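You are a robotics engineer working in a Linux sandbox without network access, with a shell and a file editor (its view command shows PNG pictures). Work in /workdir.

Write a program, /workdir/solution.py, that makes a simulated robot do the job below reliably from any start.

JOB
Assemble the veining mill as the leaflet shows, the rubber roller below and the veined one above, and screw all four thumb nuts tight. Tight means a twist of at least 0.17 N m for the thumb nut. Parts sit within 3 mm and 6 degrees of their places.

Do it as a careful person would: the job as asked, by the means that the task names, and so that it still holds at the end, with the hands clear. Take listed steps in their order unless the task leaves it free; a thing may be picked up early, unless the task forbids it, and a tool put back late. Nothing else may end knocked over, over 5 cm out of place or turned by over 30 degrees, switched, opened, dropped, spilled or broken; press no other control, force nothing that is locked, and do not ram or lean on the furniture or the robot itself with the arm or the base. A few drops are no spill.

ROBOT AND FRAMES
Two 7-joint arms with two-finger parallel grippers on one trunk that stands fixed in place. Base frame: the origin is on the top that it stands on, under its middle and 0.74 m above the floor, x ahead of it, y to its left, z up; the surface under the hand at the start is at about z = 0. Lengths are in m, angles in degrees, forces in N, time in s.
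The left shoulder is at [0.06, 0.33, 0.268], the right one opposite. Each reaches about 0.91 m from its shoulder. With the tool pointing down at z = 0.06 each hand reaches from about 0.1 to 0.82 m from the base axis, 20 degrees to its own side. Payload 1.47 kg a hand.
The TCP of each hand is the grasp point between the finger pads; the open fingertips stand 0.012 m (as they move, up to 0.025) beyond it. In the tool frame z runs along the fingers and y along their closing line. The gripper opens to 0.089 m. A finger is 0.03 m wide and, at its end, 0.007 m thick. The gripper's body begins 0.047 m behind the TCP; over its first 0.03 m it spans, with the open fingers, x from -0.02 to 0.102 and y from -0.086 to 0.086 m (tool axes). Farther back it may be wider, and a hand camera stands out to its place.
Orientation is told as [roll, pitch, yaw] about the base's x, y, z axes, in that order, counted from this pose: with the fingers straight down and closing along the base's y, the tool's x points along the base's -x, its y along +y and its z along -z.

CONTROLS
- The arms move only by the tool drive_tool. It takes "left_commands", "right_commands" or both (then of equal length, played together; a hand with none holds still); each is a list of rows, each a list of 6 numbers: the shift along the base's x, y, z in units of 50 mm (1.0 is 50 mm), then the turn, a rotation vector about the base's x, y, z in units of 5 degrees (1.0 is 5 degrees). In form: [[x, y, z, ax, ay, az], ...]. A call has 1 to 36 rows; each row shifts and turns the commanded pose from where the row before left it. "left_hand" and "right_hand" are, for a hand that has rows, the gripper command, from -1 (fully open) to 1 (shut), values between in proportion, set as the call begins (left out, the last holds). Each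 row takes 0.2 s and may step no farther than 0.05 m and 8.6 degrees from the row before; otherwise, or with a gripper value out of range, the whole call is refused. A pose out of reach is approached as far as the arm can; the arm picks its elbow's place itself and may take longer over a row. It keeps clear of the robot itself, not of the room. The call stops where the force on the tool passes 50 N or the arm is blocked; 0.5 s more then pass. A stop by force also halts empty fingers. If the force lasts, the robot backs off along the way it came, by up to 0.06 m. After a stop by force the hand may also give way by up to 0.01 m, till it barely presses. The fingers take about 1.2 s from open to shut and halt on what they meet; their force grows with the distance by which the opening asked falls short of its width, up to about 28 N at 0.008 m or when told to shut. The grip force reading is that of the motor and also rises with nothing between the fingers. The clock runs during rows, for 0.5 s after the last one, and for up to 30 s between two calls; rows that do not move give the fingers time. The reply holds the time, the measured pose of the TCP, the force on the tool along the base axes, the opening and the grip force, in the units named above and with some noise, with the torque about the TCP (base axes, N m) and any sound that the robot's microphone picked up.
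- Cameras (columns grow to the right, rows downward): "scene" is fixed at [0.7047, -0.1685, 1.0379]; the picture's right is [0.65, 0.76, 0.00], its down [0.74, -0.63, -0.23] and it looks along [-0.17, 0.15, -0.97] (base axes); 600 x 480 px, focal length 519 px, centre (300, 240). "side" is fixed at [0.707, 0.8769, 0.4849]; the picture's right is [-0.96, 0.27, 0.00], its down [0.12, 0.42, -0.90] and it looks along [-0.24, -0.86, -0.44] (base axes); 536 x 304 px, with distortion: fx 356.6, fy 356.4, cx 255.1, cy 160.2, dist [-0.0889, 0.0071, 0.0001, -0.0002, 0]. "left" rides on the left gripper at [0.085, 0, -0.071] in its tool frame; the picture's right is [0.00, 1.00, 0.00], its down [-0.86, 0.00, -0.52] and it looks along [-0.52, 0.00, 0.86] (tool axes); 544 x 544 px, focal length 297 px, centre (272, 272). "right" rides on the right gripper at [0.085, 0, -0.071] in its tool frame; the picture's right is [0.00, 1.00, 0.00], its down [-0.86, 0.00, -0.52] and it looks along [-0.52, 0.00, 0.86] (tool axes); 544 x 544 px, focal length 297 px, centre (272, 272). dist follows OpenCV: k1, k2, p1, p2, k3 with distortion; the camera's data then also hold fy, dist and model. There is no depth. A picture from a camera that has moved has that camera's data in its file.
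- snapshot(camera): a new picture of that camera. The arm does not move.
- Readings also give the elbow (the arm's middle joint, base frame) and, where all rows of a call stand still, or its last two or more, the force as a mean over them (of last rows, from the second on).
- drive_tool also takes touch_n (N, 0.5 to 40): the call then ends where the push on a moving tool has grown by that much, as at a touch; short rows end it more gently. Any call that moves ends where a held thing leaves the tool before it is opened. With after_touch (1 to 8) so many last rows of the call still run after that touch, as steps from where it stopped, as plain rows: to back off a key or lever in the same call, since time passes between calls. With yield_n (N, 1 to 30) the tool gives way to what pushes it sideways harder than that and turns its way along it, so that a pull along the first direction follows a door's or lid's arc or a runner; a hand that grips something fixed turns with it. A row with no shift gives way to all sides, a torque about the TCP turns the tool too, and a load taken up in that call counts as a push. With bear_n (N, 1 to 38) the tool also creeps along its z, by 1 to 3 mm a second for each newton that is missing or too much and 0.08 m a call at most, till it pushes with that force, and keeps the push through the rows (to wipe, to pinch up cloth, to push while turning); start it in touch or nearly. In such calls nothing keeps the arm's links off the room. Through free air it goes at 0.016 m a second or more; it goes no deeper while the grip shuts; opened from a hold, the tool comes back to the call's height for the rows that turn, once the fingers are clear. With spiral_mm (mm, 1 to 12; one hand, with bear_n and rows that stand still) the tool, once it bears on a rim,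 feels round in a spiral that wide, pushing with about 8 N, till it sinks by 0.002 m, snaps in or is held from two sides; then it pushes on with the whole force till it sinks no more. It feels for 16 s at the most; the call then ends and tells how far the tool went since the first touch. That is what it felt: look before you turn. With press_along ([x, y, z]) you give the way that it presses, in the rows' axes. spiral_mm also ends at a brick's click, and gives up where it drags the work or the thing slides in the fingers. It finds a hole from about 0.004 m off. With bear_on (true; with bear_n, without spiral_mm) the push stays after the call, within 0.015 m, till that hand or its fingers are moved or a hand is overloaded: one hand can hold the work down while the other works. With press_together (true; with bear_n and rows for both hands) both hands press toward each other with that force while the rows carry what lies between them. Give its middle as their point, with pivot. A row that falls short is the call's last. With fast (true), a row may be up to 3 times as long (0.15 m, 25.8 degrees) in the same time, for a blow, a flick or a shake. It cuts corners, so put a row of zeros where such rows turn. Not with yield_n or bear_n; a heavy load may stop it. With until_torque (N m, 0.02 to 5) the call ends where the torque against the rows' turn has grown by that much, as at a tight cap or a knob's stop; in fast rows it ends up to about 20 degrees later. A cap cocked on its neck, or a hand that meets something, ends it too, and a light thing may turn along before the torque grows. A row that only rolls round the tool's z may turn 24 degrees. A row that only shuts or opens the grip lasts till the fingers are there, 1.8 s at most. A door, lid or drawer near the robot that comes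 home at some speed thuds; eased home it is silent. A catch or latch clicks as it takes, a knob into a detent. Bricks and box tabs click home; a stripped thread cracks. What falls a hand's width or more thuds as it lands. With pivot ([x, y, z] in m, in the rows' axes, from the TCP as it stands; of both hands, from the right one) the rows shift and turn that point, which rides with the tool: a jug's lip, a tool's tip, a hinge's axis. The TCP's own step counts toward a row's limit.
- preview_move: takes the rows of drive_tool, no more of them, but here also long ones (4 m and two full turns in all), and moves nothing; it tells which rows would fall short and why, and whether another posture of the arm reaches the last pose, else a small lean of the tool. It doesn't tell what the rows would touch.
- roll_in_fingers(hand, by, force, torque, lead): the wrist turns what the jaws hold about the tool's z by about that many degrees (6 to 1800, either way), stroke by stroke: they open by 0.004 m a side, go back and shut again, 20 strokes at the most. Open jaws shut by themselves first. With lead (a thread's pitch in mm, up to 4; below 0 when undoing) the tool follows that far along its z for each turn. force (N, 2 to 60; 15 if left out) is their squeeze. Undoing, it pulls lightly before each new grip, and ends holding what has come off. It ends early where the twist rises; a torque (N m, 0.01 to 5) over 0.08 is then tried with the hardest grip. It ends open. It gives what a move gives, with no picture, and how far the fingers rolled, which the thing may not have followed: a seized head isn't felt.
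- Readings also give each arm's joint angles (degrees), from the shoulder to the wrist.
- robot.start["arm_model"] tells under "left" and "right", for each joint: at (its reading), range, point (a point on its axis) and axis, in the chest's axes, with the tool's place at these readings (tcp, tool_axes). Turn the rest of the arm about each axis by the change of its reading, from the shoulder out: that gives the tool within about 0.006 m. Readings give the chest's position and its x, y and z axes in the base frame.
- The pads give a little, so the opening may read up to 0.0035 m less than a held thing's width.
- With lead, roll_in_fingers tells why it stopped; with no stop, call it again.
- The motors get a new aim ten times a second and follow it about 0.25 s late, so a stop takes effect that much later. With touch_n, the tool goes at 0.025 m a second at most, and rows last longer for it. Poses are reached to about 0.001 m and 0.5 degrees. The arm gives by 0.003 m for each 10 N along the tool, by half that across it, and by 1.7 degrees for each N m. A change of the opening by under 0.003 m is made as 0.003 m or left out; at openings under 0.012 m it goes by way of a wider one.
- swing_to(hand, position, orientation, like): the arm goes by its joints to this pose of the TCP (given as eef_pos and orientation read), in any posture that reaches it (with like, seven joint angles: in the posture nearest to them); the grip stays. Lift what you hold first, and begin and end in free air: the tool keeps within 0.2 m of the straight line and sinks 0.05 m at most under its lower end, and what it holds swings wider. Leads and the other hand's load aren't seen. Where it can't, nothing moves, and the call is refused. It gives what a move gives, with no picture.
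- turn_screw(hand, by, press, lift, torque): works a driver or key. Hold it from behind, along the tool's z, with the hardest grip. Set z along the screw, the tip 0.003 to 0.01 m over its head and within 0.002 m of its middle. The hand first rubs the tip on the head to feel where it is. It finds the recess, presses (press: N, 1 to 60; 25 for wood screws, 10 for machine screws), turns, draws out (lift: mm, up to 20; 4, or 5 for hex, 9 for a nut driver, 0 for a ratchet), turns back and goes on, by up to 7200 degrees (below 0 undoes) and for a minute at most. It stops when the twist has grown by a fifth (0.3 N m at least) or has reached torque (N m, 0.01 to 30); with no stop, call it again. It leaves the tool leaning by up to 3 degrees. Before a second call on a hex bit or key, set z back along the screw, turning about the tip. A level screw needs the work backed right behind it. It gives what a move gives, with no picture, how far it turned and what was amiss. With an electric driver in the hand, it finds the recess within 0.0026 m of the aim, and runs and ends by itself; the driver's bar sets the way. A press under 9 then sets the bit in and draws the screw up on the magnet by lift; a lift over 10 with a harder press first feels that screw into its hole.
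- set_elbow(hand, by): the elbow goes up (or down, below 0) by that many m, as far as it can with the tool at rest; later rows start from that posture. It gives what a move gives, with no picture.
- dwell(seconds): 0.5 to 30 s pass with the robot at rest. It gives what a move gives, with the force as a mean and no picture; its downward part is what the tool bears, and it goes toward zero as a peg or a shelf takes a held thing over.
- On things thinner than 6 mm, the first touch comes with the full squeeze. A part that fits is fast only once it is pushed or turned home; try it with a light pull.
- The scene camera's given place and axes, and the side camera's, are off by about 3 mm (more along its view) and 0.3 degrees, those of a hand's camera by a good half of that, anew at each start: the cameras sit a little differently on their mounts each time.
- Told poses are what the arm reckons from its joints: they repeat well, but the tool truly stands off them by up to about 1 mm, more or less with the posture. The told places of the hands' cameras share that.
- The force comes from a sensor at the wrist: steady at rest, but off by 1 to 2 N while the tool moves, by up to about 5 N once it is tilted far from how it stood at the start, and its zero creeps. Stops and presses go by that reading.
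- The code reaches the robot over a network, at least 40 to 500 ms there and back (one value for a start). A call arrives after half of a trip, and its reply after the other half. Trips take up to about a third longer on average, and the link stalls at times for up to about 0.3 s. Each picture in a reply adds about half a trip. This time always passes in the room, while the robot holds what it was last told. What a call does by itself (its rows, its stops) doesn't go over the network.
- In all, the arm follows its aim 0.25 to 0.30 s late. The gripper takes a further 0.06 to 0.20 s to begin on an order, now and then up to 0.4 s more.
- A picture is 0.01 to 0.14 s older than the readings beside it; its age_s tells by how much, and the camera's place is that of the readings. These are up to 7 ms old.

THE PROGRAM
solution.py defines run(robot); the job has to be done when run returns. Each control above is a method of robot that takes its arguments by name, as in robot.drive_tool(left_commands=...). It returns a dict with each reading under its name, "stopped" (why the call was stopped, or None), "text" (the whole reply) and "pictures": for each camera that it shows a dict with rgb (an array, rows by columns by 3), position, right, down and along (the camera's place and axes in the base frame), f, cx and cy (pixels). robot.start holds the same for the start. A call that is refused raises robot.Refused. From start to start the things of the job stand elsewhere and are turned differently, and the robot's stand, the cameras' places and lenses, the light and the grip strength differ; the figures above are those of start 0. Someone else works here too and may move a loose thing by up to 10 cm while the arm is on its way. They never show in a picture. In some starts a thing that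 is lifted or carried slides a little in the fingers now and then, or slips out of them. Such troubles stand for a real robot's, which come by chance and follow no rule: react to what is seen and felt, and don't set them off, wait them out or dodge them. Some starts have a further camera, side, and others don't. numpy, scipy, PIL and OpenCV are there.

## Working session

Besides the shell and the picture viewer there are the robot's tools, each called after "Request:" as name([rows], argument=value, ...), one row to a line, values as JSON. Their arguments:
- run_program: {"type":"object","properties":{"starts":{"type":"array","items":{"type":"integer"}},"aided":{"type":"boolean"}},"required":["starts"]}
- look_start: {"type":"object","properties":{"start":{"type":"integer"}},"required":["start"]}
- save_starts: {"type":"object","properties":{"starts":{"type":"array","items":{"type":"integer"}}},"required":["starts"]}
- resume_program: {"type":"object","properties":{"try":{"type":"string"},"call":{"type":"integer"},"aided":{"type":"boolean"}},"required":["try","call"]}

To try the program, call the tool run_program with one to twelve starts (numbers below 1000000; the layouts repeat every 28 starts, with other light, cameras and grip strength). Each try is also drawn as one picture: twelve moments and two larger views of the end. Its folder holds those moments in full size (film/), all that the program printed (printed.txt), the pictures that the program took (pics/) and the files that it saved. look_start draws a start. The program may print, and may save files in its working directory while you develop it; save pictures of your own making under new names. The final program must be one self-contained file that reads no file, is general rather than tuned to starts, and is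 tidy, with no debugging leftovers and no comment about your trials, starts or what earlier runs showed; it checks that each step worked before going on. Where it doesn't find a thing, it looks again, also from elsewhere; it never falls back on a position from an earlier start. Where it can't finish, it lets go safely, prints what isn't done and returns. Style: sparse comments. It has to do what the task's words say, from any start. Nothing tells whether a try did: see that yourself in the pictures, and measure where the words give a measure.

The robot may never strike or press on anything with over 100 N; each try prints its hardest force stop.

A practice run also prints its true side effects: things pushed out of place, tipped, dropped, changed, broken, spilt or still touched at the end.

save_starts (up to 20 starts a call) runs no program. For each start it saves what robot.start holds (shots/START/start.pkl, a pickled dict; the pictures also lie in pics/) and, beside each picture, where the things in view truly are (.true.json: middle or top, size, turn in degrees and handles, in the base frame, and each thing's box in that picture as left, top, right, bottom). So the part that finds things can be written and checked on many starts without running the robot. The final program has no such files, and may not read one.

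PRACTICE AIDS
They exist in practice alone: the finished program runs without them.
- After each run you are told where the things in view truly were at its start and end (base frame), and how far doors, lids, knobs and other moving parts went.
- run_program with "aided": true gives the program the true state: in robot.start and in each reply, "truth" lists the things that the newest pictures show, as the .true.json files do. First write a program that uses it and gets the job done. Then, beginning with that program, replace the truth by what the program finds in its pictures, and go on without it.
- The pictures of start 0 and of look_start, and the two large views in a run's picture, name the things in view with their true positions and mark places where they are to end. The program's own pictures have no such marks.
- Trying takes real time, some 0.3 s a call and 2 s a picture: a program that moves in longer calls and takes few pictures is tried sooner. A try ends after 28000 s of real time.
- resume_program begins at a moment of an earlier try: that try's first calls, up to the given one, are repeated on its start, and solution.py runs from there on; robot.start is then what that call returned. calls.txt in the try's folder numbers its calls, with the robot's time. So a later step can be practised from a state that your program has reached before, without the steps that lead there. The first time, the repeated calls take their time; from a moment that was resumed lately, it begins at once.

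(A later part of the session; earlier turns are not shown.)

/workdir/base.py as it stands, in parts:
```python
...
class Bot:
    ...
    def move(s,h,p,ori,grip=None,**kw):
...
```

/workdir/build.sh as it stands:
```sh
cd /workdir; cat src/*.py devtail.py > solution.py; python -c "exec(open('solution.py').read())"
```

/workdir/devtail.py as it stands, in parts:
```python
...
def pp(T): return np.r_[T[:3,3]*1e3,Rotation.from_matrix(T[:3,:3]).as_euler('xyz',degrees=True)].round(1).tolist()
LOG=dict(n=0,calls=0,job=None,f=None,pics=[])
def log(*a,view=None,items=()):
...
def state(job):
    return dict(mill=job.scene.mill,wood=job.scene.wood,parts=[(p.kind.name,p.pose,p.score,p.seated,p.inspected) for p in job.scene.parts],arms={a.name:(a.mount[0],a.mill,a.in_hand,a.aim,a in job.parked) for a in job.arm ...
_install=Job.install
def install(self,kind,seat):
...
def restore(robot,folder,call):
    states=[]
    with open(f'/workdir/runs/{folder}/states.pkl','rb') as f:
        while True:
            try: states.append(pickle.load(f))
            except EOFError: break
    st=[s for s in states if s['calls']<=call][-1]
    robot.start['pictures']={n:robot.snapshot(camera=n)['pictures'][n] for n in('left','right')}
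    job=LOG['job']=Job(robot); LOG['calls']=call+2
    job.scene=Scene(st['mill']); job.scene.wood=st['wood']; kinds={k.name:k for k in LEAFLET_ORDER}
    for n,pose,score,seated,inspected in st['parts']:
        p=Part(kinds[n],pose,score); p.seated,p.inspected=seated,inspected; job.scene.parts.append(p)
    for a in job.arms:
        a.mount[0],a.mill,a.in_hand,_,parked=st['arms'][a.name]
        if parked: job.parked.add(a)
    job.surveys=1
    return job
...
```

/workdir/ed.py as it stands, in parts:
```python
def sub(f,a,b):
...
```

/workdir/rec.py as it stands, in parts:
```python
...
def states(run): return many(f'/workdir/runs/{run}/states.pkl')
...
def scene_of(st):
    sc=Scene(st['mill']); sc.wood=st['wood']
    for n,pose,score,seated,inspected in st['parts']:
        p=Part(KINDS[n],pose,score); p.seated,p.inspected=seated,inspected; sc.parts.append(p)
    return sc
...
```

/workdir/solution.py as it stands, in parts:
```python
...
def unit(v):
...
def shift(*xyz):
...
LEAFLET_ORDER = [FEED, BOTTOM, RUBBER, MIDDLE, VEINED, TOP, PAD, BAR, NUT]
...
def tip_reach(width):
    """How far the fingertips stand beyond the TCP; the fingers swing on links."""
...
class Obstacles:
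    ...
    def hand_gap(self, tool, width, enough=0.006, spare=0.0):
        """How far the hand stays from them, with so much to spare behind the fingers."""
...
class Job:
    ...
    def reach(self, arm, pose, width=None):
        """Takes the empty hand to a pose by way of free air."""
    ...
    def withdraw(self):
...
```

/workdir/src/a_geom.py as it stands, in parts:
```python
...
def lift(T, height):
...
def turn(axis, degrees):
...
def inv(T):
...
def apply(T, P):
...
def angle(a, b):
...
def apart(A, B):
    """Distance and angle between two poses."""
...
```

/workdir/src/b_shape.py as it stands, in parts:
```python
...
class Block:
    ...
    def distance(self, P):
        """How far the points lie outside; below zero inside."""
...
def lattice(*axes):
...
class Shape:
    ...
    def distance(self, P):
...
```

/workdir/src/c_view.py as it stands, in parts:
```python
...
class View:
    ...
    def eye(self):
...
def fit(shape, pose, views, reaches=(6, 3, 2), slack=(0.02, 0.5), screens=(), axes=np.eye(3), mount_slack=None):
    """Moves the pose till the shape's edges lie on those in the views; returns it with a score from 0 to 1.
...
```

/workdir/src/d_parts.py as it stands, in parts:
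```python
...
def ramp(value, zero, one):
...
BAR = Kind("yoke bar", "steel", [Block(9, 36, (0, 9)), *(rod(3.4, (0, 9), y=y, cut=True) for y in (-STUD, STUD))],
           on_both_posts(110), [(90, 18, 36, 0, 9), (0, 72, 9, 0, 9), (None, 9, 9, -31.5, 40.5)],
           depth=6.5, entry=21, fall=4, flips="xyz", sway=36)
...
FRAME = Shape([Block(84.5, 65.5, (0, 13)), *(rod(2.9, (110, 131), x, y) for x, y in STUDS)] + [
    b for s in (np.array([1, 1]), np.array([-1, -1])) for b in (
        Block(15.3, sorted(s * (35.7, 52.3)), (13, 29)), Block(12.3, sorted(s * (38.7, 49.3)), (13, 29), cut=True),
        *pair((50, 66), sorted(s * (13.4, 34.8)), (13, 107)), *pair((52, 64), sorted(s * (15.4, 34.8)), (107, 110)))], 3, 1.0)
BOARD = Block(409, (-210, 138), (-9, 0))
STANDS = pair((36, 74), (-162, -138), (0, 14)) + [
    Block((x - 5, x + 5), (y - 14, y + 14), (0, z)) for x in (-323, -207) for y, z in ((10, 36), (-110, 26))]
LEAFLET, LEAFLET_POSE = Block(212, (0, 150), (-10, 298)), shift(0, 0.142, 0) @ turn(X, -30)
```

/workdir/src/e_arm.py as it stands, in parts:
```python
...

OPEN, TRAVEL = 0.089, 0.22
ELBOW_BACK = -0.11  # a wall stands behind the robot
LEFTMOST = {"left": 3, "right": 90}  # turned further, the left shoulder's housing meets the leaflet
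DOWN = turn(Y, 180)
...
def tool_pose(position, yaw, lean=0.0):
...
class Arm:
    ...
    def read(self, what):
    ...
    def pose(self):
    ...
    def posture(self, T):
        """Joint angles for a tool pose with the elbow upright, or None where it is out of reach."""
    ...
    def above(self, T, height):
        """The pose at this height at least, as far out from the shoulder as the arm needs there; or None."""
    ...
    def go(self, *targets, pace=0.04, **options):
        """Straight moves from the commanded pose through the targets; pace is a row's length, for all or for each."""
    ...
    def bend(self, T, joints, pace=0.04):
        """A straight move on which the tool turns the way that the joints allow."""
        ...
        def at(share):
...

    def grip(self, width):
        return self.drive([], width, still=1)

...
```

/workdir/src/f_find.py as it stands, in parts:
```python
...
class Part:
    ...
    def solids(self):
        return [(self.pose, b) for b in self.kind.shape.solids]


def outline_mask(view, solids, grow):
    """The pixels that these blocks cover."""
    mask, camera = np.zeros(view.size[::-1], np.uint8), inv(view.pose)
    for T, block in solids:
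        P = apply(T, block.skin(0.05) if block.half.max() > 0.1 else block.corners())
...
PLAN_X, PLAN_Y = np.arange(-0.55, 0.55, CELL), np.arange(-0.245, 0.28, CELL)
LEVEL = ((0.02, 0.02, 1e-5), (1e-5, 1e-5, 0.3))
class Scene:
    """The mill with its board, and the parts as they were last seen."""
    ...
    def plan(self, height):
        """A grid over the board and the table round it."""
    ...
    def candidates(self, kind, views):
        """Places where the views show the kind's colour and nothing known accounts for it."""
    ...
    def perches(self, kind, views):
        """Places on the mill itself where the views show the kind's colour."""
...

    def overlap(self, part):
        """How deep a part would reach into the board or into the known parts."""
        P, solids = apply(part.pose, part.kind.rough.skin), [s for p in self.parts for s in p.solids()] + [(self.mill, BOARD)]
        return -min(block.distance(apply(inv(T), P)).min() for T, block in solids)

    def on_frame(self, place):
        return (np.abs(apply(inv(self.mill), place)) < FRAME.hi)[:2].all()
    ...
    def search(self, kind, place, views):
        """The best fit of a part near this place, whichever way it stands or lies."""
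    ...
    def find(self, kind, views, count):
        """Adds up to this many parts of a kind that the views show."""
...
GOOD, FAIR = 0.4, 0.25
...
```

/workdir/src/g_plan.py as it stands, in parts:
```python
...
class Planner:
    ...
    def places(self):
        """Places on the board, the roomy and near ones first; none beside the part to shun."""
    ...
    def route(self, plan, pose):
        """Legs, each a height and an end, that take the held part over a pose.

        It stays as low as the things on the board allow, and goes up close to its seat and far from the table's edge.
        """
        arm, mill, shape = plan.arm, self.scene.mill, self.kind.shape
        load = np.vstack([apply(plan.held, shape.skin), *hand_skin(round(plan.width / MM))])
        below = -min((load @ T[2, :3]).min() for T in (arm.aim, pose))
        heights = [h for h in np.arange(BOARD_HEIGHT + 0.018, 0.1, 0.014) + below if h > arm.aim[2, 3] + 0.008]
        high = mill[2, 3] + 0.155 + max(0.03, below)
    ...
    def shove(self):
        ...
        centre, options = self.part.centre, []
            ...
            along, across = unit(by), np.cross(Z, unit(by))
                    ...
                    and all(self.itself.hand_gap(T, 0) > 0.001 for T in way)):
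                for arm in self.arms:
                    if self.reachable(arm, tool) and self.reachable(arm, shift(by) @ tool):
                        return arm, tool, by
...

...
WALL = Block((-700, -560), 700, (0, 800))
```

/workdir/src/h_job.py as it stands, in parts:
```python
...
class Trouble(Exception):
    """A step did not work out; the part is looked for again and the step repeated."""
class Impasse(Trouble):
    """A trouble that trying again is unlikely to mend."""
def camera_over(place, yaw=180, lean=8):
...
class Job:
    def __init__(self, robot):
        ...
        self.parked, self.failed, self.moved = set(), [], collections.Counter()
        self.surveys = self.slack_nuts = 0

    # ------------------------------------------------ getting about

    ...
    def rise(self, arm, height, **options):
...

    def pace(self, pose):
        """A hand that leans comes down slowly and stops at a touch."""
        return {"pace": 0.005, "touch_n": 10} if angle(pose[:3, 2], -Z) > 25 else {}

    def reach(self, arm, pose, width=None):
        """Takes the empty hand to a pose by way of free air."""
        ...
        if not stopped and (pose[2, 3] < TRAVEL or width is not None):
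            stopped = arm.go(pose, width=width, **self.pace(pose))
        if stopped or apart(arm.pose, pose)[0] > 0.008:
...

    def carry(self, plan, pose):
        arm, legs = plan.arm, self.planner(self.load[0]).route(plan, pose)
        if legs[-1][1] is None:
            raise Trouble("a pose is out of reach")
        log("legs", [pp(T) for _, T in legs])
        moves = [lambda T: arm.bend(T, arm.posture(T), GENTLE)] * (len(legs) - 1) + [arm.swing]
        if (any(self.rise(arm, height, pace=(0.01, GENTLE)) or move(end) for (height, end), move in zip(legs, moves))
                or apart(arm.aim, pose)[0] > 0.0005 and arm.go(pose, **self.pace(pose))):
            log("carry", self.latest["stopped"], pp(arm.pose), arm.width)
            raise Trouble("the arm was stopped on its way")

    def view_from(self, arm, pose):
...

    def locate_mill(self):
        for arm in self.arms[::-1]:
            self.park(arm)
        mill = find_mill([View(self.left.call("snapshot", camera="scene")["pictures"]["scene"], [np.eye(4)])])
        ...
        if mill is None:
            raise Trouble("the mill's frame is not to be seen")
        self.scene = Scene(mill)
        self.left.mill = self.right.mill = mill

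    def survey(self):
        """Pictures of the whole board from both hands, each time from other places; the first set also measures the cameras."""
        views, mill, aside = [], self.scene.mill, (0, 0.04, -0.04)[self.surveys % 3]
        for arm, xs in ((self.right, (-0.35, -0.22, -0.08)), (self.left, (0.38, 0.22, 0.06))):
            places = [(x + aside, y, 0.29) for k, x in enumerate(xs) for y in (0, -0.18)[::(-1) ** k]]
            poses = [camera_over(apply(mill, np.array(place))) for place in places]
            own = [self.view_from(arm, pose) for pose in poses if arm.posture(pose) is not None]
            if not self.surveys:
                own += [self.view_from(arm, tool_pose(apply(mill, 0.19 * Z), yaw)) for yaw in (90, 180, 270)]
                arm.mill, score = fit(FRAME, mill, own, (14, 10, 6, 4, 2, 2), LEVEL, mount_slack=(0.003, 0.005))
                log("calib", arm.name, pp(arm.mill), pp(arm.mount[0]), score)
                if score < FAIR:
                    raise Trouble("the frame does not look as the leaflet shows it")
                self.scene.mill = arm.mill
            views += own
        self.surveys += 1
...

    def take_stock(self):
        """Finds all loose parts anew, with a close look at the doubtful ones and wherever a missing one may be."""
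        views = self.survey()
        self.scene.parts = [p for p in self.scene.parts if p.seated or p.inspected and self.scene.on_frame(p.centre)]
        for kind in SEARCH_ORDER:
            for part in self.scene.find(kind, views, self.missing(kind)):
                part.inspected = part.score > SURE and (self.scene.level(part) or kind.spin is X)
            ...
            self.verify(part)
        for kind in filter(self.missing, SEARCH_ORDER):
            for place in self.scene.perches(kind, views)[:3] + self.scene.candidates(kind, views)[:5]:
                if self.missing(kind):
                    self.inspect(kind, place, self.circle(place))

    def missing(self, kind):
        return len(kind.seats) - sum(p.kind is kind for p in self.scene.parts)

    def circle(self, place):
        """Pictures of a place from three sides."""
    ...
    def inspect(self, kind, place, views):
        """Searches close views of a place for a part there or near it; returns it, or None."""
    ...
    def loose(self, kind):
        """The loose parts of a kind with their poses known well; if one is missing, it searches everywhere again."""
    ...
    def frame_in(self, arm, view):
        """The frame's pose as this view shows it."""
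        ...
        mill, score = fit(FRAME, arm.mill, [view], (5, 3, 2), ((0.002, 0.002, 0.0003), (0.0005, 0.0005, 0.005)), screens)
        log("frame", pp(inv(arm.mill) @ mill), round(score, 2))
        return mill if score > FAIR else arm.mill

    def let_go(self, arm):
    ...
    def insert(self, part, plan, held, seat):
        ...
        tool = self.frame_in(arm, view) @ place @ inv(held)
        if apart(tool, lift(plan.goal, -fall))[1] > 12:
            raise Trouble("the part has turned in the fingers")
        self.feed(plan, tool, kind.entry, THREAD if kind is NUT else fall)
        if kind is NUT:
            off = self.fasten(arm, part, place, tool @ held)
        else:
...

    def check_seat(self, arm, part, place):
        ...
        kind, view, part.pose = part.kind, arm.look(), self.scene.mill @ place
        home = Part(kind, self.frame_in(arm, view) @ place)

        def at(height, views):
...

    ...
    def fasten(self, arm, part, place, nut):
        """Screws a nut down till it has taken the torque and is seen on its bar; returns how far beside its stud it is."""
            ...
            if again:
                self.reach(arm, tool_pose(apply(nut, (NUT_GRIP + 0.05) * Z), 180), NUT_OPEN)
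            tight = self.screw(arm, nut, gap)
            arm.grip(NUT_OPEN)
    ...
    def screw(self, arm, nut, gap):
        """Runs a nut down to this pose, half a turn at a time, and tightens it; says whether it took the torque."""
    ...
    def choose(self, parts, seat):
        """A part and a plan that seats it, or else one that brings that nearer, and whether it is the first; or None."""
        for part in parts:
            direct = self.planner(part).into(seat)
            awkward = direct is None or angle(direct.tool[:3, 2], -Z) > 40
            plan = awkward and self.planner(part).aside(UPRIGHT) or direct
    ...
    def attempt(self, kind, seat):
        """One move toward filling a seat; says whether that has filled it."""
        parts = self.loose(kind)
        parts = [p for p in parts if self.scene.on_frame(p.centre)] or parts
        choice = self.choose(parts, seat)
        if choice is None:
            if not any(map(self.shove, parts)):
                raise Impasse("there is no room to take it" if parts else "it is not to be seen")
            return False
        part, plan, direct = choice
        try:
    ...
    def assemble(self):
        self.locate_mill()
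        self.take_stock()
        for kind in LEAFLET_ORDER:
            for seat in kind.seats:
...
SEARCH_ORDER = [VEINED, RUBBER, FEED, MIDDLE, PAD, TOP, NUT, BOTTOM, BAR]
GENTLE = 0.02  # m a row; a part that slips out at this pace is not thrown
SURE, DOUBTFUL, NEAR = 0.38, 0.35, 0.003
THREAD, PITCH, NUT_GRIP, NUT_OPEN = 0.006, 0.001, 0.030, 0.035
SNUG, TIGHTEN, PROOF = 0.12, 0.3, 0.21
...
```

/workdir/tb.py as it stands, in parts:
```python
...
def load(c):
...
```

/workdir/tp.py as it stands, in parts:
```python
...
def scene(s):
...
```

```bash
cd /workdir; cat runs/04[137]_*/log.txt | grep STOP | sed -E 's/^ *[0-9]+ +[0-9.]+ //; s/[0-9]+(\.[0-9]+)?/N/g' | sort | uniq -c | sort -rn | cut -c1-220; cat runs/04[137]_*/log.txt | grep trouble | sed -E 's/^ *[0-9]+ +[0-9.]+ //' | sort | uniq -c | sort -rn; python - <<'EOF'
import re,glob,numpy as np,collections
S=collections.defaultdict(list)
for d in sorted(glob.glob('/workdir/runs/04[37]_*')):
    if '166' in d: continue
    k=None; n=0
    for l in open(d+'/log.txt'):
        m=re.search(r'===== ([a-z ]+) \[',l)
        if m: k=m[1]
        m=re.search(r' frame \[(.*)\] (\S+)',l)
        if m:
            v=np.array(m[1].split(','),float); S[k].append((float(m[2]),np.hypot(*v[:2]),abs(v[5])))
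for k,v in S.items():
    v=np.array(v); print(k,len(v),np.percentile(v[:,0],[0,2,10,50]).round(2),v[:,1].max().round(1),v[:,2].max())
EOF
grep " frame " runs/047_start166/log.txt | head -30
```

```text
     21 STOP stopped in row N (right hand): the arm was blocked (forearm on something outside); the commanded pose is now the measured one 
     21 STOP stopped in row N (left hand): the held thing left the tool; the commanded pose is now the measured one 
     10 STOP stopped in row N (left hand): the force on the tool passed its limit at N N (the readings are from after the stop); the commanded pose is now the measured one 
      6 STOP stopped in row N (right hand): the held thing left the tool; the commanded pose is now the measured one 
      2 STOP straightened left [N, -N, -N, N, -N, N, -N] 
      2 STOP stopped (left hand): the held thing left the tool; the commanded pose is now the measured one 
      1 STOP stopped in row N (right hand): the force on the tool passed its limit at N N (the readings are from after the stop); the commanded pose is now the measured one 
     38 trouble the arm was stopped on its way 
     20 trouble an arm could not get out of the way 
     13 trouble the part is not where it was 
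      8 trouble the part does not go in 
      4 trouble there is no room to take it 
      4 trouble the part is not in its place 
      4 trouble the fingers missed the part 
      4 trouble the fingers met something 
feed plate 92 [0.38 0.4  0.42 0.51] 0.9 0.1
bottom bearing 92 [0.35 0.39 0.41 0.48] 1.0 0.3
rubber roller 46 [0.34 0.38 0.42 0.48] 0.8 0.1
middle bearing 92 [0.38 0.4  0.43 0.49] 0.7 0.2
veined roller 46 [0.31 0.33 0.4  0.46] 0.7 0.1
top bearing 92 [0.39 0.41 0.43 0.49] 0.9 0.3
spring pad 92 [0.38 0.4  0.42 0.49] 0.8 0.3
yoke bar 90 [0.39 0.39 0.43 0.5 ] 0.9 0.6
thumb nut 173 [0.37 0.41 0.46 0.54] 1.3 0.5
  95  164.2 frame [-0.3, 0.6, -0.1, 0.0, -0.0, 0.1] 0.49 
 102  174.2 frame [-0.1, 0.1, -0.0, 0.0, -0.0, 0.1] 0.53 
 582 1214.7 frame [-0.1, 0.4, 0.0, -0.0, -0.0, 0.1] 0.04 
 609 1252.0 frame [-1.1, -0.6, -0.0, 0.0, 0.0, -0.0] 0.03 
 625 1285.2 frame [0.2, 0.9, 0.1, 0.0, -0.0, -0.1] 0.05 
 696 1376.7 frame [0.2, -2.3, 0.1, 0.0, 0.0, -0.4] 0.06 
 748 1494.0 frame [0.9, 1.0, 0.1, 0.0, -0.0, -0.1] 0.05 
 895 1699.6 frame [0.8, 0.6, 0.1, 0.0, -0.0, -0.3] 0.04 
 960 1780.1 frame [0.8, 1.4, 0.0, -0.0, -0.0, 0.3] 0.05 
 986 1837.2 frame [0.8, 0.1, -0.0, 0.0, 0.0, -0.1] 0.03 
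1086 1955.3 frame [0.4, 0.2, 0.0, 0.0, -0.0, -0.2] 0.04 
1230 2282.1 frame [-0.3, 1.7, -0.1, -0.0, -0.0, 0.1] 0.05 
1328 2421.1 frame [0.2, 1.6, -0.0, -0.0, -0.0, 0.1] 0.05 
1432 2572.1 frame [0.8, 0.9, -0.0, -0.0, 0.0, -0.1] 0.06 
1547 2730.7 frame [0.7, 1.2, 0.1, 0.0, -0.0, -0.1] 0.04 
1667 2899.1 frame [-0.2, 1.3, 0.0, 0.0, 0.0, 0.0] 0.04 
1771 3044.8 frame [0.3, 0.3, -0.1, -0.0, -0.0, 0.1] 0.04 
1888 3209.7 frame [-0.6, 0.6, 0.0, -0.0, -0.0, -0.0] 0.04 
1944 3277.4 frame [0.1, 0.9, 0.0, 0.0, -0.0, -0.0] 0.05 
1995 3394.8 frame [0.2, 0.1, -0.0, -0.0, -0.0, -0.0] 0.04 
```

```bash
cd /workdir; cat ed.py; grep -h calib runs/04[137]_*/log.txt | awk '{print $NF}' | sort -n | head -5; grep -n "mill" src/e_arm.py src/f_find.py src/g_plan.py | cut -c1-170; cat quick.py; ls pj*.py
```

```text
def sub(f,a,b):
    f='/workdir/'+{'F':'src/f_find.py','G':'src/g_plan.py','A':'src/e_arm.py','H':'src/h_job.py','D':'src/d_parts.py','V':'src/c_view.py'}.get(f,f)
    s=open(f).read(); assert s.count(a)==1,(f,a,s.count(a)); open(f,'w').write(s.replace(a,b))
0.4188271669355754
0.4381688149614845
0.4598327056123126
0.4613361843493845
0.4698918933646491
src/e_arm.py:51:        self.mount, self.mill = [np.eye(4)], None
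src/e_arm.py:86:        return self.mill is not None and LEAFLET.distance(apply(inv(self.mill @ LEAFLET_POSE), upper)).min() < 0.065
src/f_find.py:57:def find_mill(views):
src/f_find.py:84:    """The mill with its board, and the parts as they were last seen."""
src/f_find.py:86:    def __init__(self, mill):
src/f_find.py:87:        self.mill, self.parts, self.wood = mill, [], None
src/f_find.py:90:        return [(self.mill, b) for b in FRAME.solids + STANDS] + [(self.mill @ LEAFLET_POSE, LEAFLET)]
src/f_find.py:97:        return (BOARD.half - np.abs(apply(inv(self.mill), P) - BOARD.mid))[..., :2].min(-1)
src/f_find.py:114:        cells = (apply(inv(self.mill), ground)[..., 1::-1] - (PLAN_Y[0], PLAN_X[0])) / CELL
src/f_find.py:121:        return apply(self.mill, lattice(PLAN_X, PLAN_Y, [height])).reshape(len(PLAN_X), -1, 3)
src/f_find.py:145:        """How far over the board the mill stands at these places."""
src/f_find.py:147:        solids = [(self.mill, b) for b in FRAME.solids + [BOARD]] + [s for p in self.parts if p.seated for s in p.solids()]
src/f_find.py:152:        """Places on the mill itself where the views show the kind's colour."""
src/f_find.py:153:        grid = apply(self.mill, lattice(np.arange(-0.1, 0.101, 0.004), np.arange(-0.068, 0.069, 0.004), [0.4 * kind.shape.reach]))
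src/f_find.py:181:        P, solids = apply(part.pose, part.kind.rough.skin), [s for p in self.parts for s in p.solids()] + [(self.mill, BOARD)]
src/f_find.py:185:        return (np.abs(apply(inv(self.mill), place)) < FRAME.hi)[:2].all()
src/g_plan.py:97:        fixed = [(scene.mill, BOARD), (scene.mill, WALL)] + [(shift(a.shoulder * (1, 1, 0)), rod(70, (0, 340))) for a in arms]
src/g_plan.py:147:        return [self.scene.mill @ seat @ turn(Z, a) for a in turns]
src/g_plan.py:150:        """A grip from which the part goes straight into the mill."""
src/g_plan.py:184:        places = apply(self.scene.mill, lattice(np.arange(-0.36, 0.37, 0.02), np.arange(-0.16, 0.09, 0.02), [0.015]))
src/g_plan.py:212:        """Ways, as lists of places, to where a load that fills these points can go up beside the mill."""
src/g_plan.py:213:        mill = self.scene.mill
src/g_plan.py:214:        room = FRAME.hi + np.ptp(apply(inv(mill), load), axis=0) / 2 + (0.055, 0.04, 0)
src/g_plan.py:216:        ring = apply(mill, room * rays / np.abs(rays).max(1, keepdims=True)) * (1, 1, 0)
src/g_plan.py:217:        corners = list(apply(mill, room * [(-1, -1, 0), (1, -1, 0)]) * (1, 1, 0))
src/g_plan.py:225:        arm, mill, shape = plan.arm, self.scene.mill, self.kind.shape
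src/g_plan.py:229:        high = mill[2, 3] + 0.155 + max(0.03, below)
src/g_plan.py:231:        over, to_mill = [(high, arm.above(pose, high))], self.scene.on_frame(goal)
src/g_plan.py:235:            length, forward = np.linalg.norm(np.diff(places, axis=0), axis=1).sum(), -apply(inv(mill), places[-1])[1]
src/g_plan.py:253:        ways = self.approaches(apply(pose @ plan.held, shape.hull)) if to_mill else [[goal]]
src/g_plan.py:257:                return [(height, at(place, height)) for place in places[1:]] + (over if to_mill else [])
src/g_plan.py:265:            by = length * (self.scene.mill @ turn(Z, degrees))[:3, 0]
def _screw(self,arm,nut,gap):
    arm.go(tool_pose(apply(nut,(NUT_GRIP+gap)*Z),heading(-arm.aim[:3,0]))); arm.roll(100,lead=1.0,torque=0.12); return True
Job.screw=_screw
_cs=Job.check_seat
def _check(self,arm,part,place):
    return _cs(self,arm,part,lift(place,0.0057) if part.kind is NUT else place)
Job.check_seat=_check
pj.py
```

```bash
cd /workdir; cat > t.py <<'EOF'
from ed import sub
sub('A','self.mount, self.mill = [np.eye(4)], None','self.mount, self.mill, self.board = [np.eye(4)], None, None')
sub('A','return self.mill is not None and LEAFLET.distance(apply(inv(self.mill @ LEAFLET_POSE), upper))','return self.board is not None and LEAFLET.distance(apply(inv(self.board @ LEAFLET_POSE), upper))')
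sub('A','''    def grip(self, width):''','''    def glide(self, T):
        return self.bend(T, self.posture(T), GENTLE)

    def grip(self, width):''')
sub('A','''OPEN, TRAVEL = 0.089, 0.22
''','''OPEN, TRAVEL = 0.089, 0.22
GENTLE = 0.02  # m a row; a part that slips out at this pace is not thrown
''')
sub('H','''GENTLE = 0.02  # m a row; a part that slips out at this pace is not thrown
''','')
sub('F','''        self.mill, self.parts, self.wood = mill, [], None

    def furniture(self):
        return [(self.mill, b) for b in FRAME.solids + STANDS] + [(self.mill @ LEAFLET_POSE, LEAFLET)]
''','''        self.mill, self.board, self.parts, self.wood = mill, mill, [], None

    def move_mill(self, mill):
        for part in self.parts:
            if part.seated:
                part.pose = mill @ inv(self.mill) @ part.pose
        self.mill = mill

    @property
    def leaflet(self):
        return [(self.board @ LEAFLET_POSE, LEAFLET)]

    @property
    def built(self):
        return [s for p in self.parts if p.seated for s in p.solids()]

    def furniture(self):
        return [(self.mill, b) for b in FRAME.solids] + [(self.board, b) for b in STANDS] + self.leaflet
''')
sub('F','np.abs(apply(inv(self.mill), P) - BOARD.mid)','np.abs(apply(inv(self.board), P) - BOARD.mid)')
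sub('F','cells = (apply(inv(self.mill), ground)','cells = (apply(inv(self.board), ground)')
sub('F','return apply(self.mill, lattice(PLAN_X','return apply(self.board, lattice(PLAN_X')
sub('F','solids = [(self.mill, b) for b in FRAME.solids + [BOARD]] + [s for p in self.parts if p.seated for s in p.solids()]','solids = [(self.mill, b) for b in FRAME.solids] + [(self.board, BOARD)] + self.built')
sub('F','''    def overlap(self, part):
        """How deep a part would reach into the board or into the known parts."""
        P, solids = apply(part.pose, part.kind.rough.skin), [s for p in self.parts for s in p.solids()] + [(self.mill, BOARD)]
        return -min(block.distance(apply(inv(T), P)).min() for T, block in solids)

''','')
sub('F','''        return [(self.pose, b) for b in self.kind.shape.solids]
''','''        return [(self.pose, b) for b in self.kind.shape.solids]

    def overlap(self, solids):
        """How deep the part would reach into these solids."""
        P = apply(self.pose, self.kind.rough.skin)
        return -min(block.distance(apply(inv(T), P)).min() for T, block in solids)
''')
sub('F','''        for part in parts:
            part.score -= 0.3 * ramp(self.overlap(part), 0.002, 0.005) + 0.02 * (part.tilt > 120)
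''','''        known = [s for p in self.parts for s in p.solids()] + [(self.board, BOARD)]
        for part in parts:
            part.score -= 0.3 * ramp(part.overlap(known), 0.002, 0.005) + ramp(part.overlap(self.leaflet), 0.003, 0.007)
            part.score -= 0.02 * (part.tilt > 120)
''')
sub('G','fixed = [(scene.mill, BOARD), (scene.mill, WALL)]','fixed = [(scene.board, BOARD), (scene.board, WALL)]')
sub('G','places = apply(self.scene.mill, lattice(np.arange(-0.36','places = apply(self.scene.board, lattice(np.arange(-0.36')
sub('G','by = length * (self.scene.mill @ turn(Z, degrees))','by = length * (self.scene.board @ turn(Z, degrees))')
sub('G','"""Legs, each a height and an end, that take','"""Legs, each a height, a kind of move and an end, that take')
sub('G','over, to_mill = [(high, arm.above(pose, high))]','over, to_mill = [(high, arm.swing, arm.above(pose, high))]')
sub('G','return [(height, at(place, height)) for place in places[1:]]','return [(height, arm.glide, at(place, height)) for place in places[1:]]')

sub('H','''        self.surveys = self.slack_nuts = 0
''','''        self.surveys = self.slack_nuts = 0
        self.astray = False
''')
sub('H','''        if legs[-1][1] is None:
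            raise Trouble("a pose is out of reach")
        log("legs", [pp(T) for _, T in legs])
        moves = [lambda T: arm.bend(T, arm.posture(T), GENTLE)] * (len(legs) - 1) + [arm.swing]
        if (any(self.rise(arm, height, pace=(0.01, GENTLE)) or move(end) for (height, end), move in zip(legs, moves))
                or apart(arm.aim, pose)[0] > 0.0005 and arm.go(pose, **self.pace(pose))):
            log("carry", self.latest["stopped"], pp(arm.pose), arm.width)
            raise Trouble("the arm was stopped on its way")
''','''        if legs[-1][2] is None:
            raise Trouble("a pose is out of reach")
        log("legs", [pp(T) for _, _, T in legs])
        if (any(self.rise(arm, height, pace=(0.01, GENTLE)) or move(end) for height, move, end in legs)
                or apart(arm.aim, pose)[0] > 0.0005 and arm.go(pose, **CAUTIOUS)):
            log("carry", self.latest["stopped"], pp(arm.pose), arm.width)
            if "left the tool" in self.latest["stopped"]:
                raise Trouble("the part slipped out")
            self.astray = True
            raise Impasse("the arm was stopped on its way")
''')
sub('H','''    def pace(self, pose):
        """A hand that leans comes down slowly and stops at a touch."""
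        return {"pace": 0.005, "touch_n": 10} if angle(pose[:3, 2], -Z) > 25 else {}

''','')
sub('H','stopped = arm.go(pose, width=width, **self.pace(pose))','stopped = arm.go(pose, width=width, **(CAUTIOUS if angle(pose[:3, 2], -Z) > 25 else {}))')
sub('H','''SURE, DOUBTFUL, NEAR = 0.38, 0.35, 0.003
''','''CAUTIOUS = {"pace": 0.005, "touch_n": 10}
SURE, DOUBTFUL, LOST, NEAR = 0.38, 0.35, 0.15, 0.003
''')
sub('H','''    def locate_mill(self):
        for arm''','''    def locate_mill(self):
        """The frame's pose, roughly: from the fixed camera, or else from a hand's."""
        for arm''')
sub('H','''            raise Trouble("the mill's frame is not to be seen")
        self.scene = Scene(mill)
        self.left.mill = self.right.mill = mill
''','''            raise Impasse("the mill's frame is not to be seen")
        return mill

    def measure_mill(self, arm, views=(), **options):
        """Fits the frame to these views and to close ones from three sides; returns them all."""
        views = [*views, *(self.view_from(arm, tool_pose(apply(self.scene.mill, 0.19 * Z), yaw)) for yaw in (90, 180, 270))]
        mill, score = fit(FRAME, self.scene.mill, views, (14, 10, 6, 4, 2, 2), LEVEL, self.scene.built, **options)
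        log("calib", arm.name, pp(mill), pp(arm.mount[0]), score)
        if score < FAIR:
            raise Trouble("the frame does not look as the leaflet shows it")
        arm.mill = mill
        self.scene.move_mill(mill)
        return views

    def follow_mill(self):
        """The frame stands loose: finds it anew if it may have been pushed."""
        for arm in self.arms if self.astray else ():
            try:
                self.measure_mill(arm)
            except Trouble:
                self.scene.move_mill(self.locate_mill())
                self.measure_mill(arm)
        self.astray = False
''')
sub('H','''        views, mill, aside = [], self.scene.mill, (0,''','''        views, board, aside = [], self.scene.board, (0,''')
sub('H','camera_over(apply(mill, np.array(place)))','camera_over(apply(board, np.array(place)))')
sub('H','''                own += [self.view_from(arm, tool_pose(apply(mill, 0.19 * Z), yaw)) for yaw in (90, 180, 270)]
                arm.mill, score = fit(FRAME, mill, own, (14, 10, 6, 4, 2, 2), LEVEL, mount_slack=(0.003, 0.005))
                log("calib", arm.name, pp(arm.mill), pp(arm.mount[0]), score)
                if score < FAIR:
                    raise Trouble("the frame does not look as the leaflet shows it")
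                self.scene.mill = arm.mill
''','''                own = self.measure_mill(arm, own, mount_slack=(0.003, 0.005))
                self.scene.board = arm.board = arm.mill
''')
sub('H','''    def take_stock(self):
        """Finds all loose parts anew, with a close look at the doubtful ones and wherever a missing one may be."""
        views = self.survey()
''','''    def take_stock(self, doubted=None):
        """Finds all loose parts anew, with a close look at the doubtful ones and wherever a missing one may be.

        Of a doubted kind, it looks for one more than there should be.
        """
        views = self.survey()
''')
sub('H','self.scene.find(kind, views, self.missing(kind)):','self.scene.find(kind, views, self.missing(kind, doubted)):')
sub('H','''        for kind in filter(self.missing, SEARCH_ORDER):
            for place in self.scene.perches(kind, views)[:3] + self.scene.candidates(kind, views)[:5]:
                if self.missing(kind):
                    self.inspect(kind, place, self.circle(place))

    def missing(self, kind):
        return len(kind.seats) - sum(p.kind is kind for p in self.scene.parts)
''','''        for kind in [k for k in SEARCH_ORDER if self.missing(k, doubted)]:
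            for place in self.scene.perches(kind, views)[:3] + self.scene.candidates(kind, views)[:5]:
                if self.missing(kind, doubted):
                    self.inspect(kind, place, self.circle(place))

    def missing(self, kind, doubted=None):
        return max(0, len(kind.seats) + (kind is doubted) - sum(p.kind is kind for p in self.scene.parts))
''')
sub('H','''        log("frame", pp(inv(arm.mill) @ mill), round(score, 2))
''','''        log("frame", pp(inv(arm.mill) @ mill), round(score, 2))
        self.astray |= score < LOST
''')
sub('H','''        if apart(tool, lift(plan.goal, -fall))[1] > 12:
''','''        if self.astray:
            raise Trouble("the frame is not where it was")
        if apart(tool, lift(plan.goal, -fall))[1] > 12:
''')
sub('H','off = self.fasten(arm, part, place, tool @ held)','off = self.fasten(arm, part, place, inv(arm.mill) @ tool @ held)')
sub('H','tool_pose(apply(nut, (NUT_GRIP + 0.05) * Z), 180), NUT_OPEN)','tool_pose(apply(arm.mill @ nut, (NUT_GRIP + 0.05) * Z), 180), NUT_OPEN)')
sub('H','tight = self.screw(arm, nut, gap)','tight = self.screw(arm, arm.mill @ nut, gap)')
sub('H','''        home = Part(kind, self.frame_in(arm, view) @ place)
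''','''        mill = self.frame_in(arm, view)
        if self.astray:
            self.follow_mill()
            mill = arm.mill
        home = Part(kind, mill @ place)
''')
sub('H','''        for arm in self.arms if self.astray else ():
''','''        for arm in self.arms:
''')
sub('H','"""The frame stands loose: finds it anew if it may have been pushed."""','"""Finds the frame anew; it stands loose and may have been pushed."""')
sub('H','''        parts = self.loose(kind)
        parts = [p''','''        if self.astray:
            self.follow_mill()
        parts = self.loose(kind)
        parts = [p''')
sub('H','''            if not any(map(self.shove, parts)):
                raise Impasse("there is no room to take it" if parts else "it is not to be seen")
            return False
''','''            if any(map(self.shove, parts)):
                return False
            if not parts:
                raise Impasse("it is not to be seen")
            self.take_stock(doubted=kind)
            raise Impasse("there is no room to take it")
''')
sub('H','''        self.locate_mill()
        self.take_stock()
''','''        self.scene = Scene(self.locate_mill())
        self.left.board = self.right.board = self.scene.board
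        self.take_stock()
''')
sub('devtail.py',"return dict(mill=job.scene.mill,","return dict(mill=job.scene.mill,board=job.scene.board,")
sub('devtail.py',"job.scene=Scene(st['mill']);","job.scene=Scene(st['mill']); job.scene.board=job.left.board=job.right.board=st.get('board',st['mill']);")
sub('rec.py',"sc=Scene(st['mill']);","sc=Scene(st['mill']); sc.board=st.get('board',st['mill']);")
EOF
python t.py && python final.py && sh build.sh; cat > t.py <<'EOF'
exec(open('rec.py').read())
run='047_start169'
st=states(run)[0]; sc=scene_of(st); M={h:[st['arms'][h][0]] for h in('left','right')}
V=views(run,lambda c:c<=st['calls'],M); sc.parts=[p for p in sc.parts if p.kind is not BAR]
t=time.time()
for p in sc.find(BAR,V,3): print(p.centre,p.score,p.tilt)
print(time.time()-t)
EOF
python t.py
```

```text
long [] lines 1852 log []
[0.5162 0.0488 0.014 ] 0.5637016274896054 2.7781031355706887
[0.2981 0.4366 0.013 ] 0.36476103257879117 12.125839720902242
41.04768776893616
```

```bash
cd /workdir; ls runs/047_start170 | grep -v '^o[0-9]' ; ls runs/047_start170/film; ls runs/047_start170/pics | grep -v -E "left|right" | head; python -c "
import cv2,glob
for f in sorted(glob.glob('runs/047_start170/film/*'))[:14]: print(f,cv2.imread(f).shape)"; cat pj.py
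```

```text
calls.txt
film
film.png
log.txt
pics
printed.txt
solution.py
states.pkl
views.pkl
00_0s.png
01_47s.png
02_99s.png
03_210s.png
04_331s.png
05_527s.png
06_785s.png
07_983s.png
08_1212s.png
09_1585s.png
10_1963s.png
11_2308s.png
000_scene.json
000_scene.png
000_side.json
000_side.png
005_scene.json
005_scene.png
runs/047_start170/film/00_0s.png (400, 640, 3)
runs/047_start170/film/01_47s.png (400, 640, 3)
runs/047_start170/film/02_99s.png (400, 640, 3)
runs/047_start170/film/03_210s.png (400, 640, 3)
runs/047_start170/film/04_331s.png (400, 640, 3)
runs/047_start170/film/05_527s.png (400, 640, 3)
runs/047_start170/film/06_785s.png (400, 640, 3)
runs/047_start170/film/07_983s.png (400, 640, 3)
runs/047_start170/film/08_1212s.png (400, 640, 3)
runs/047_start170/film/09_1585s.png (400, 640, 3)
runs/047_start170/film/10_1963s.png (400, 640, 3)
runs/047_start170/film/11_2308s.png (400, 640, 3)

_st=Arm.straighten
def st(self):
    j=self.posture(self.aim); n=LOG['calls']; before=self.read('elbow'); _st(self)
    log('straighten',self.name,before,None if j is None else self.chain(j)[0][3],LOG['calls']-n,self.read('elbow'),self.read('joint angles').tolist())
Arm.straighten=st
def main(robot):
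    job=LOG['job']=Job(robot)
    job.locate_mill()
    for arm in job.arms:
        job.reach(arm,tool_pose([0.40,0.02,0.24],90))
        r=arm.call('set_elbow',hand=arm.name,by=-0.06); arm.aim=arm.pose
        log('lowered',r['stopped'],arm.read('elbow'),arm.read('joint angles').tolist())
        job.park(arm); log('parked',arm.read('elbow'),arm.read('joint angles').tolist())
```

```bash
cd /workdir; cat > pj.py <<'EOF'

import os
def push_frame(job,length,offs):
    sc=job.scene; ob=Obstacles([s for p in sc.parts if not p.seated for s in p.solids()]+sc.furniture())
    for side,off in itertools.product((1,-1),offs):
        arm=job.left if side>0 else job.right
        tips=apply(sc.mill,np.array([side*0.105,off,0.004])); by=-side*(length+0.0075)*sc.mill[:3,0]
        tool=tool_pose(tips,180)@shift(0,0,-tip_reach(0))
        for tool in (tool, tool_pose(tips,90,0)@shift(0,0,-tip_reach(0)), tool_pose(tips,270,0)@shift(0,0,-tip_reach(0))):
            if all(ob.hand_gap(lift(tool,h),0)>0.002 for h in(0,0.02,0.05,0.1)) and arm.posture(tool) is not None:
                job.reach(arm,lift(tool,0.045),0); arm.go(tool,pace=0.005,touch_n=7)
                r=arm.go(shift(by)@tool,pace=0.004,touch_n=30); log('PUSHED',r,pp(inv(tool)@arm.pose),arm.read('ft_force'))
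                arm.go(shift(-0.01*unit(by))@arm.aim); arm.go(lift(arm.aim,0.16)); return
    log('NO PUSH')
def main(robot):
    n=int(os.getcwd().split('start')[-1].split('_')[0]) if 'start' in os.getcwd() else -1
    job=LOG['job']=Job(robot); log('cwd',os.getcwd(),robot.start['left_eef_pos'])
    job.scene=Scene(job.locate_mill()); job.left.board=job.right.board=job.scene.board; job.take_stock()
    key=[k for k,v in KEYS.items() if np.linalg.norm(np.subtract(v,robot.start['left_eef_pos']))<0.002]
    after,length,offs,last=PLANS[key[0]] if key else (99,0,(),3)
    k=0
    for kind in LEAFLET_ORDER:
        for seat in kind.seats:
            job.install(kind,seat); k+=1
            if k==after: push_frame(job,length,offs)
            if k==last: job.withdraw(); return
PLANS={1:(1,0.025,(0.04,-0.04,0.02),4),3:(5,0.04,(-0.03,0.03,0),8),7:(8,0.008,(0.03,-0.03,0),10),9:(8,0.05,(0.045,-0.045,0),10)}
EOF
python - <<'EOF' >> pj.py
import pickle
print('KEYS=',{s:[float(v) for v in pickle.load(open(f'/workdir/shots/{s}/start.pkl','rb'))['left_eef_pos']] for s in (1,3,7,9)})
EOF
tail -1 pj.py; cat src/*.py devtail.py pj.py > solution.py
```

```text
KEYS= {1: [0.4372, 0.3106, 0.2689], 3: [0.3471, 0.1805, 0.3466], 7: [0.3636, 0.1446, 0.372], 9: [0.3861, 0.2554, 0.3475]}
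```

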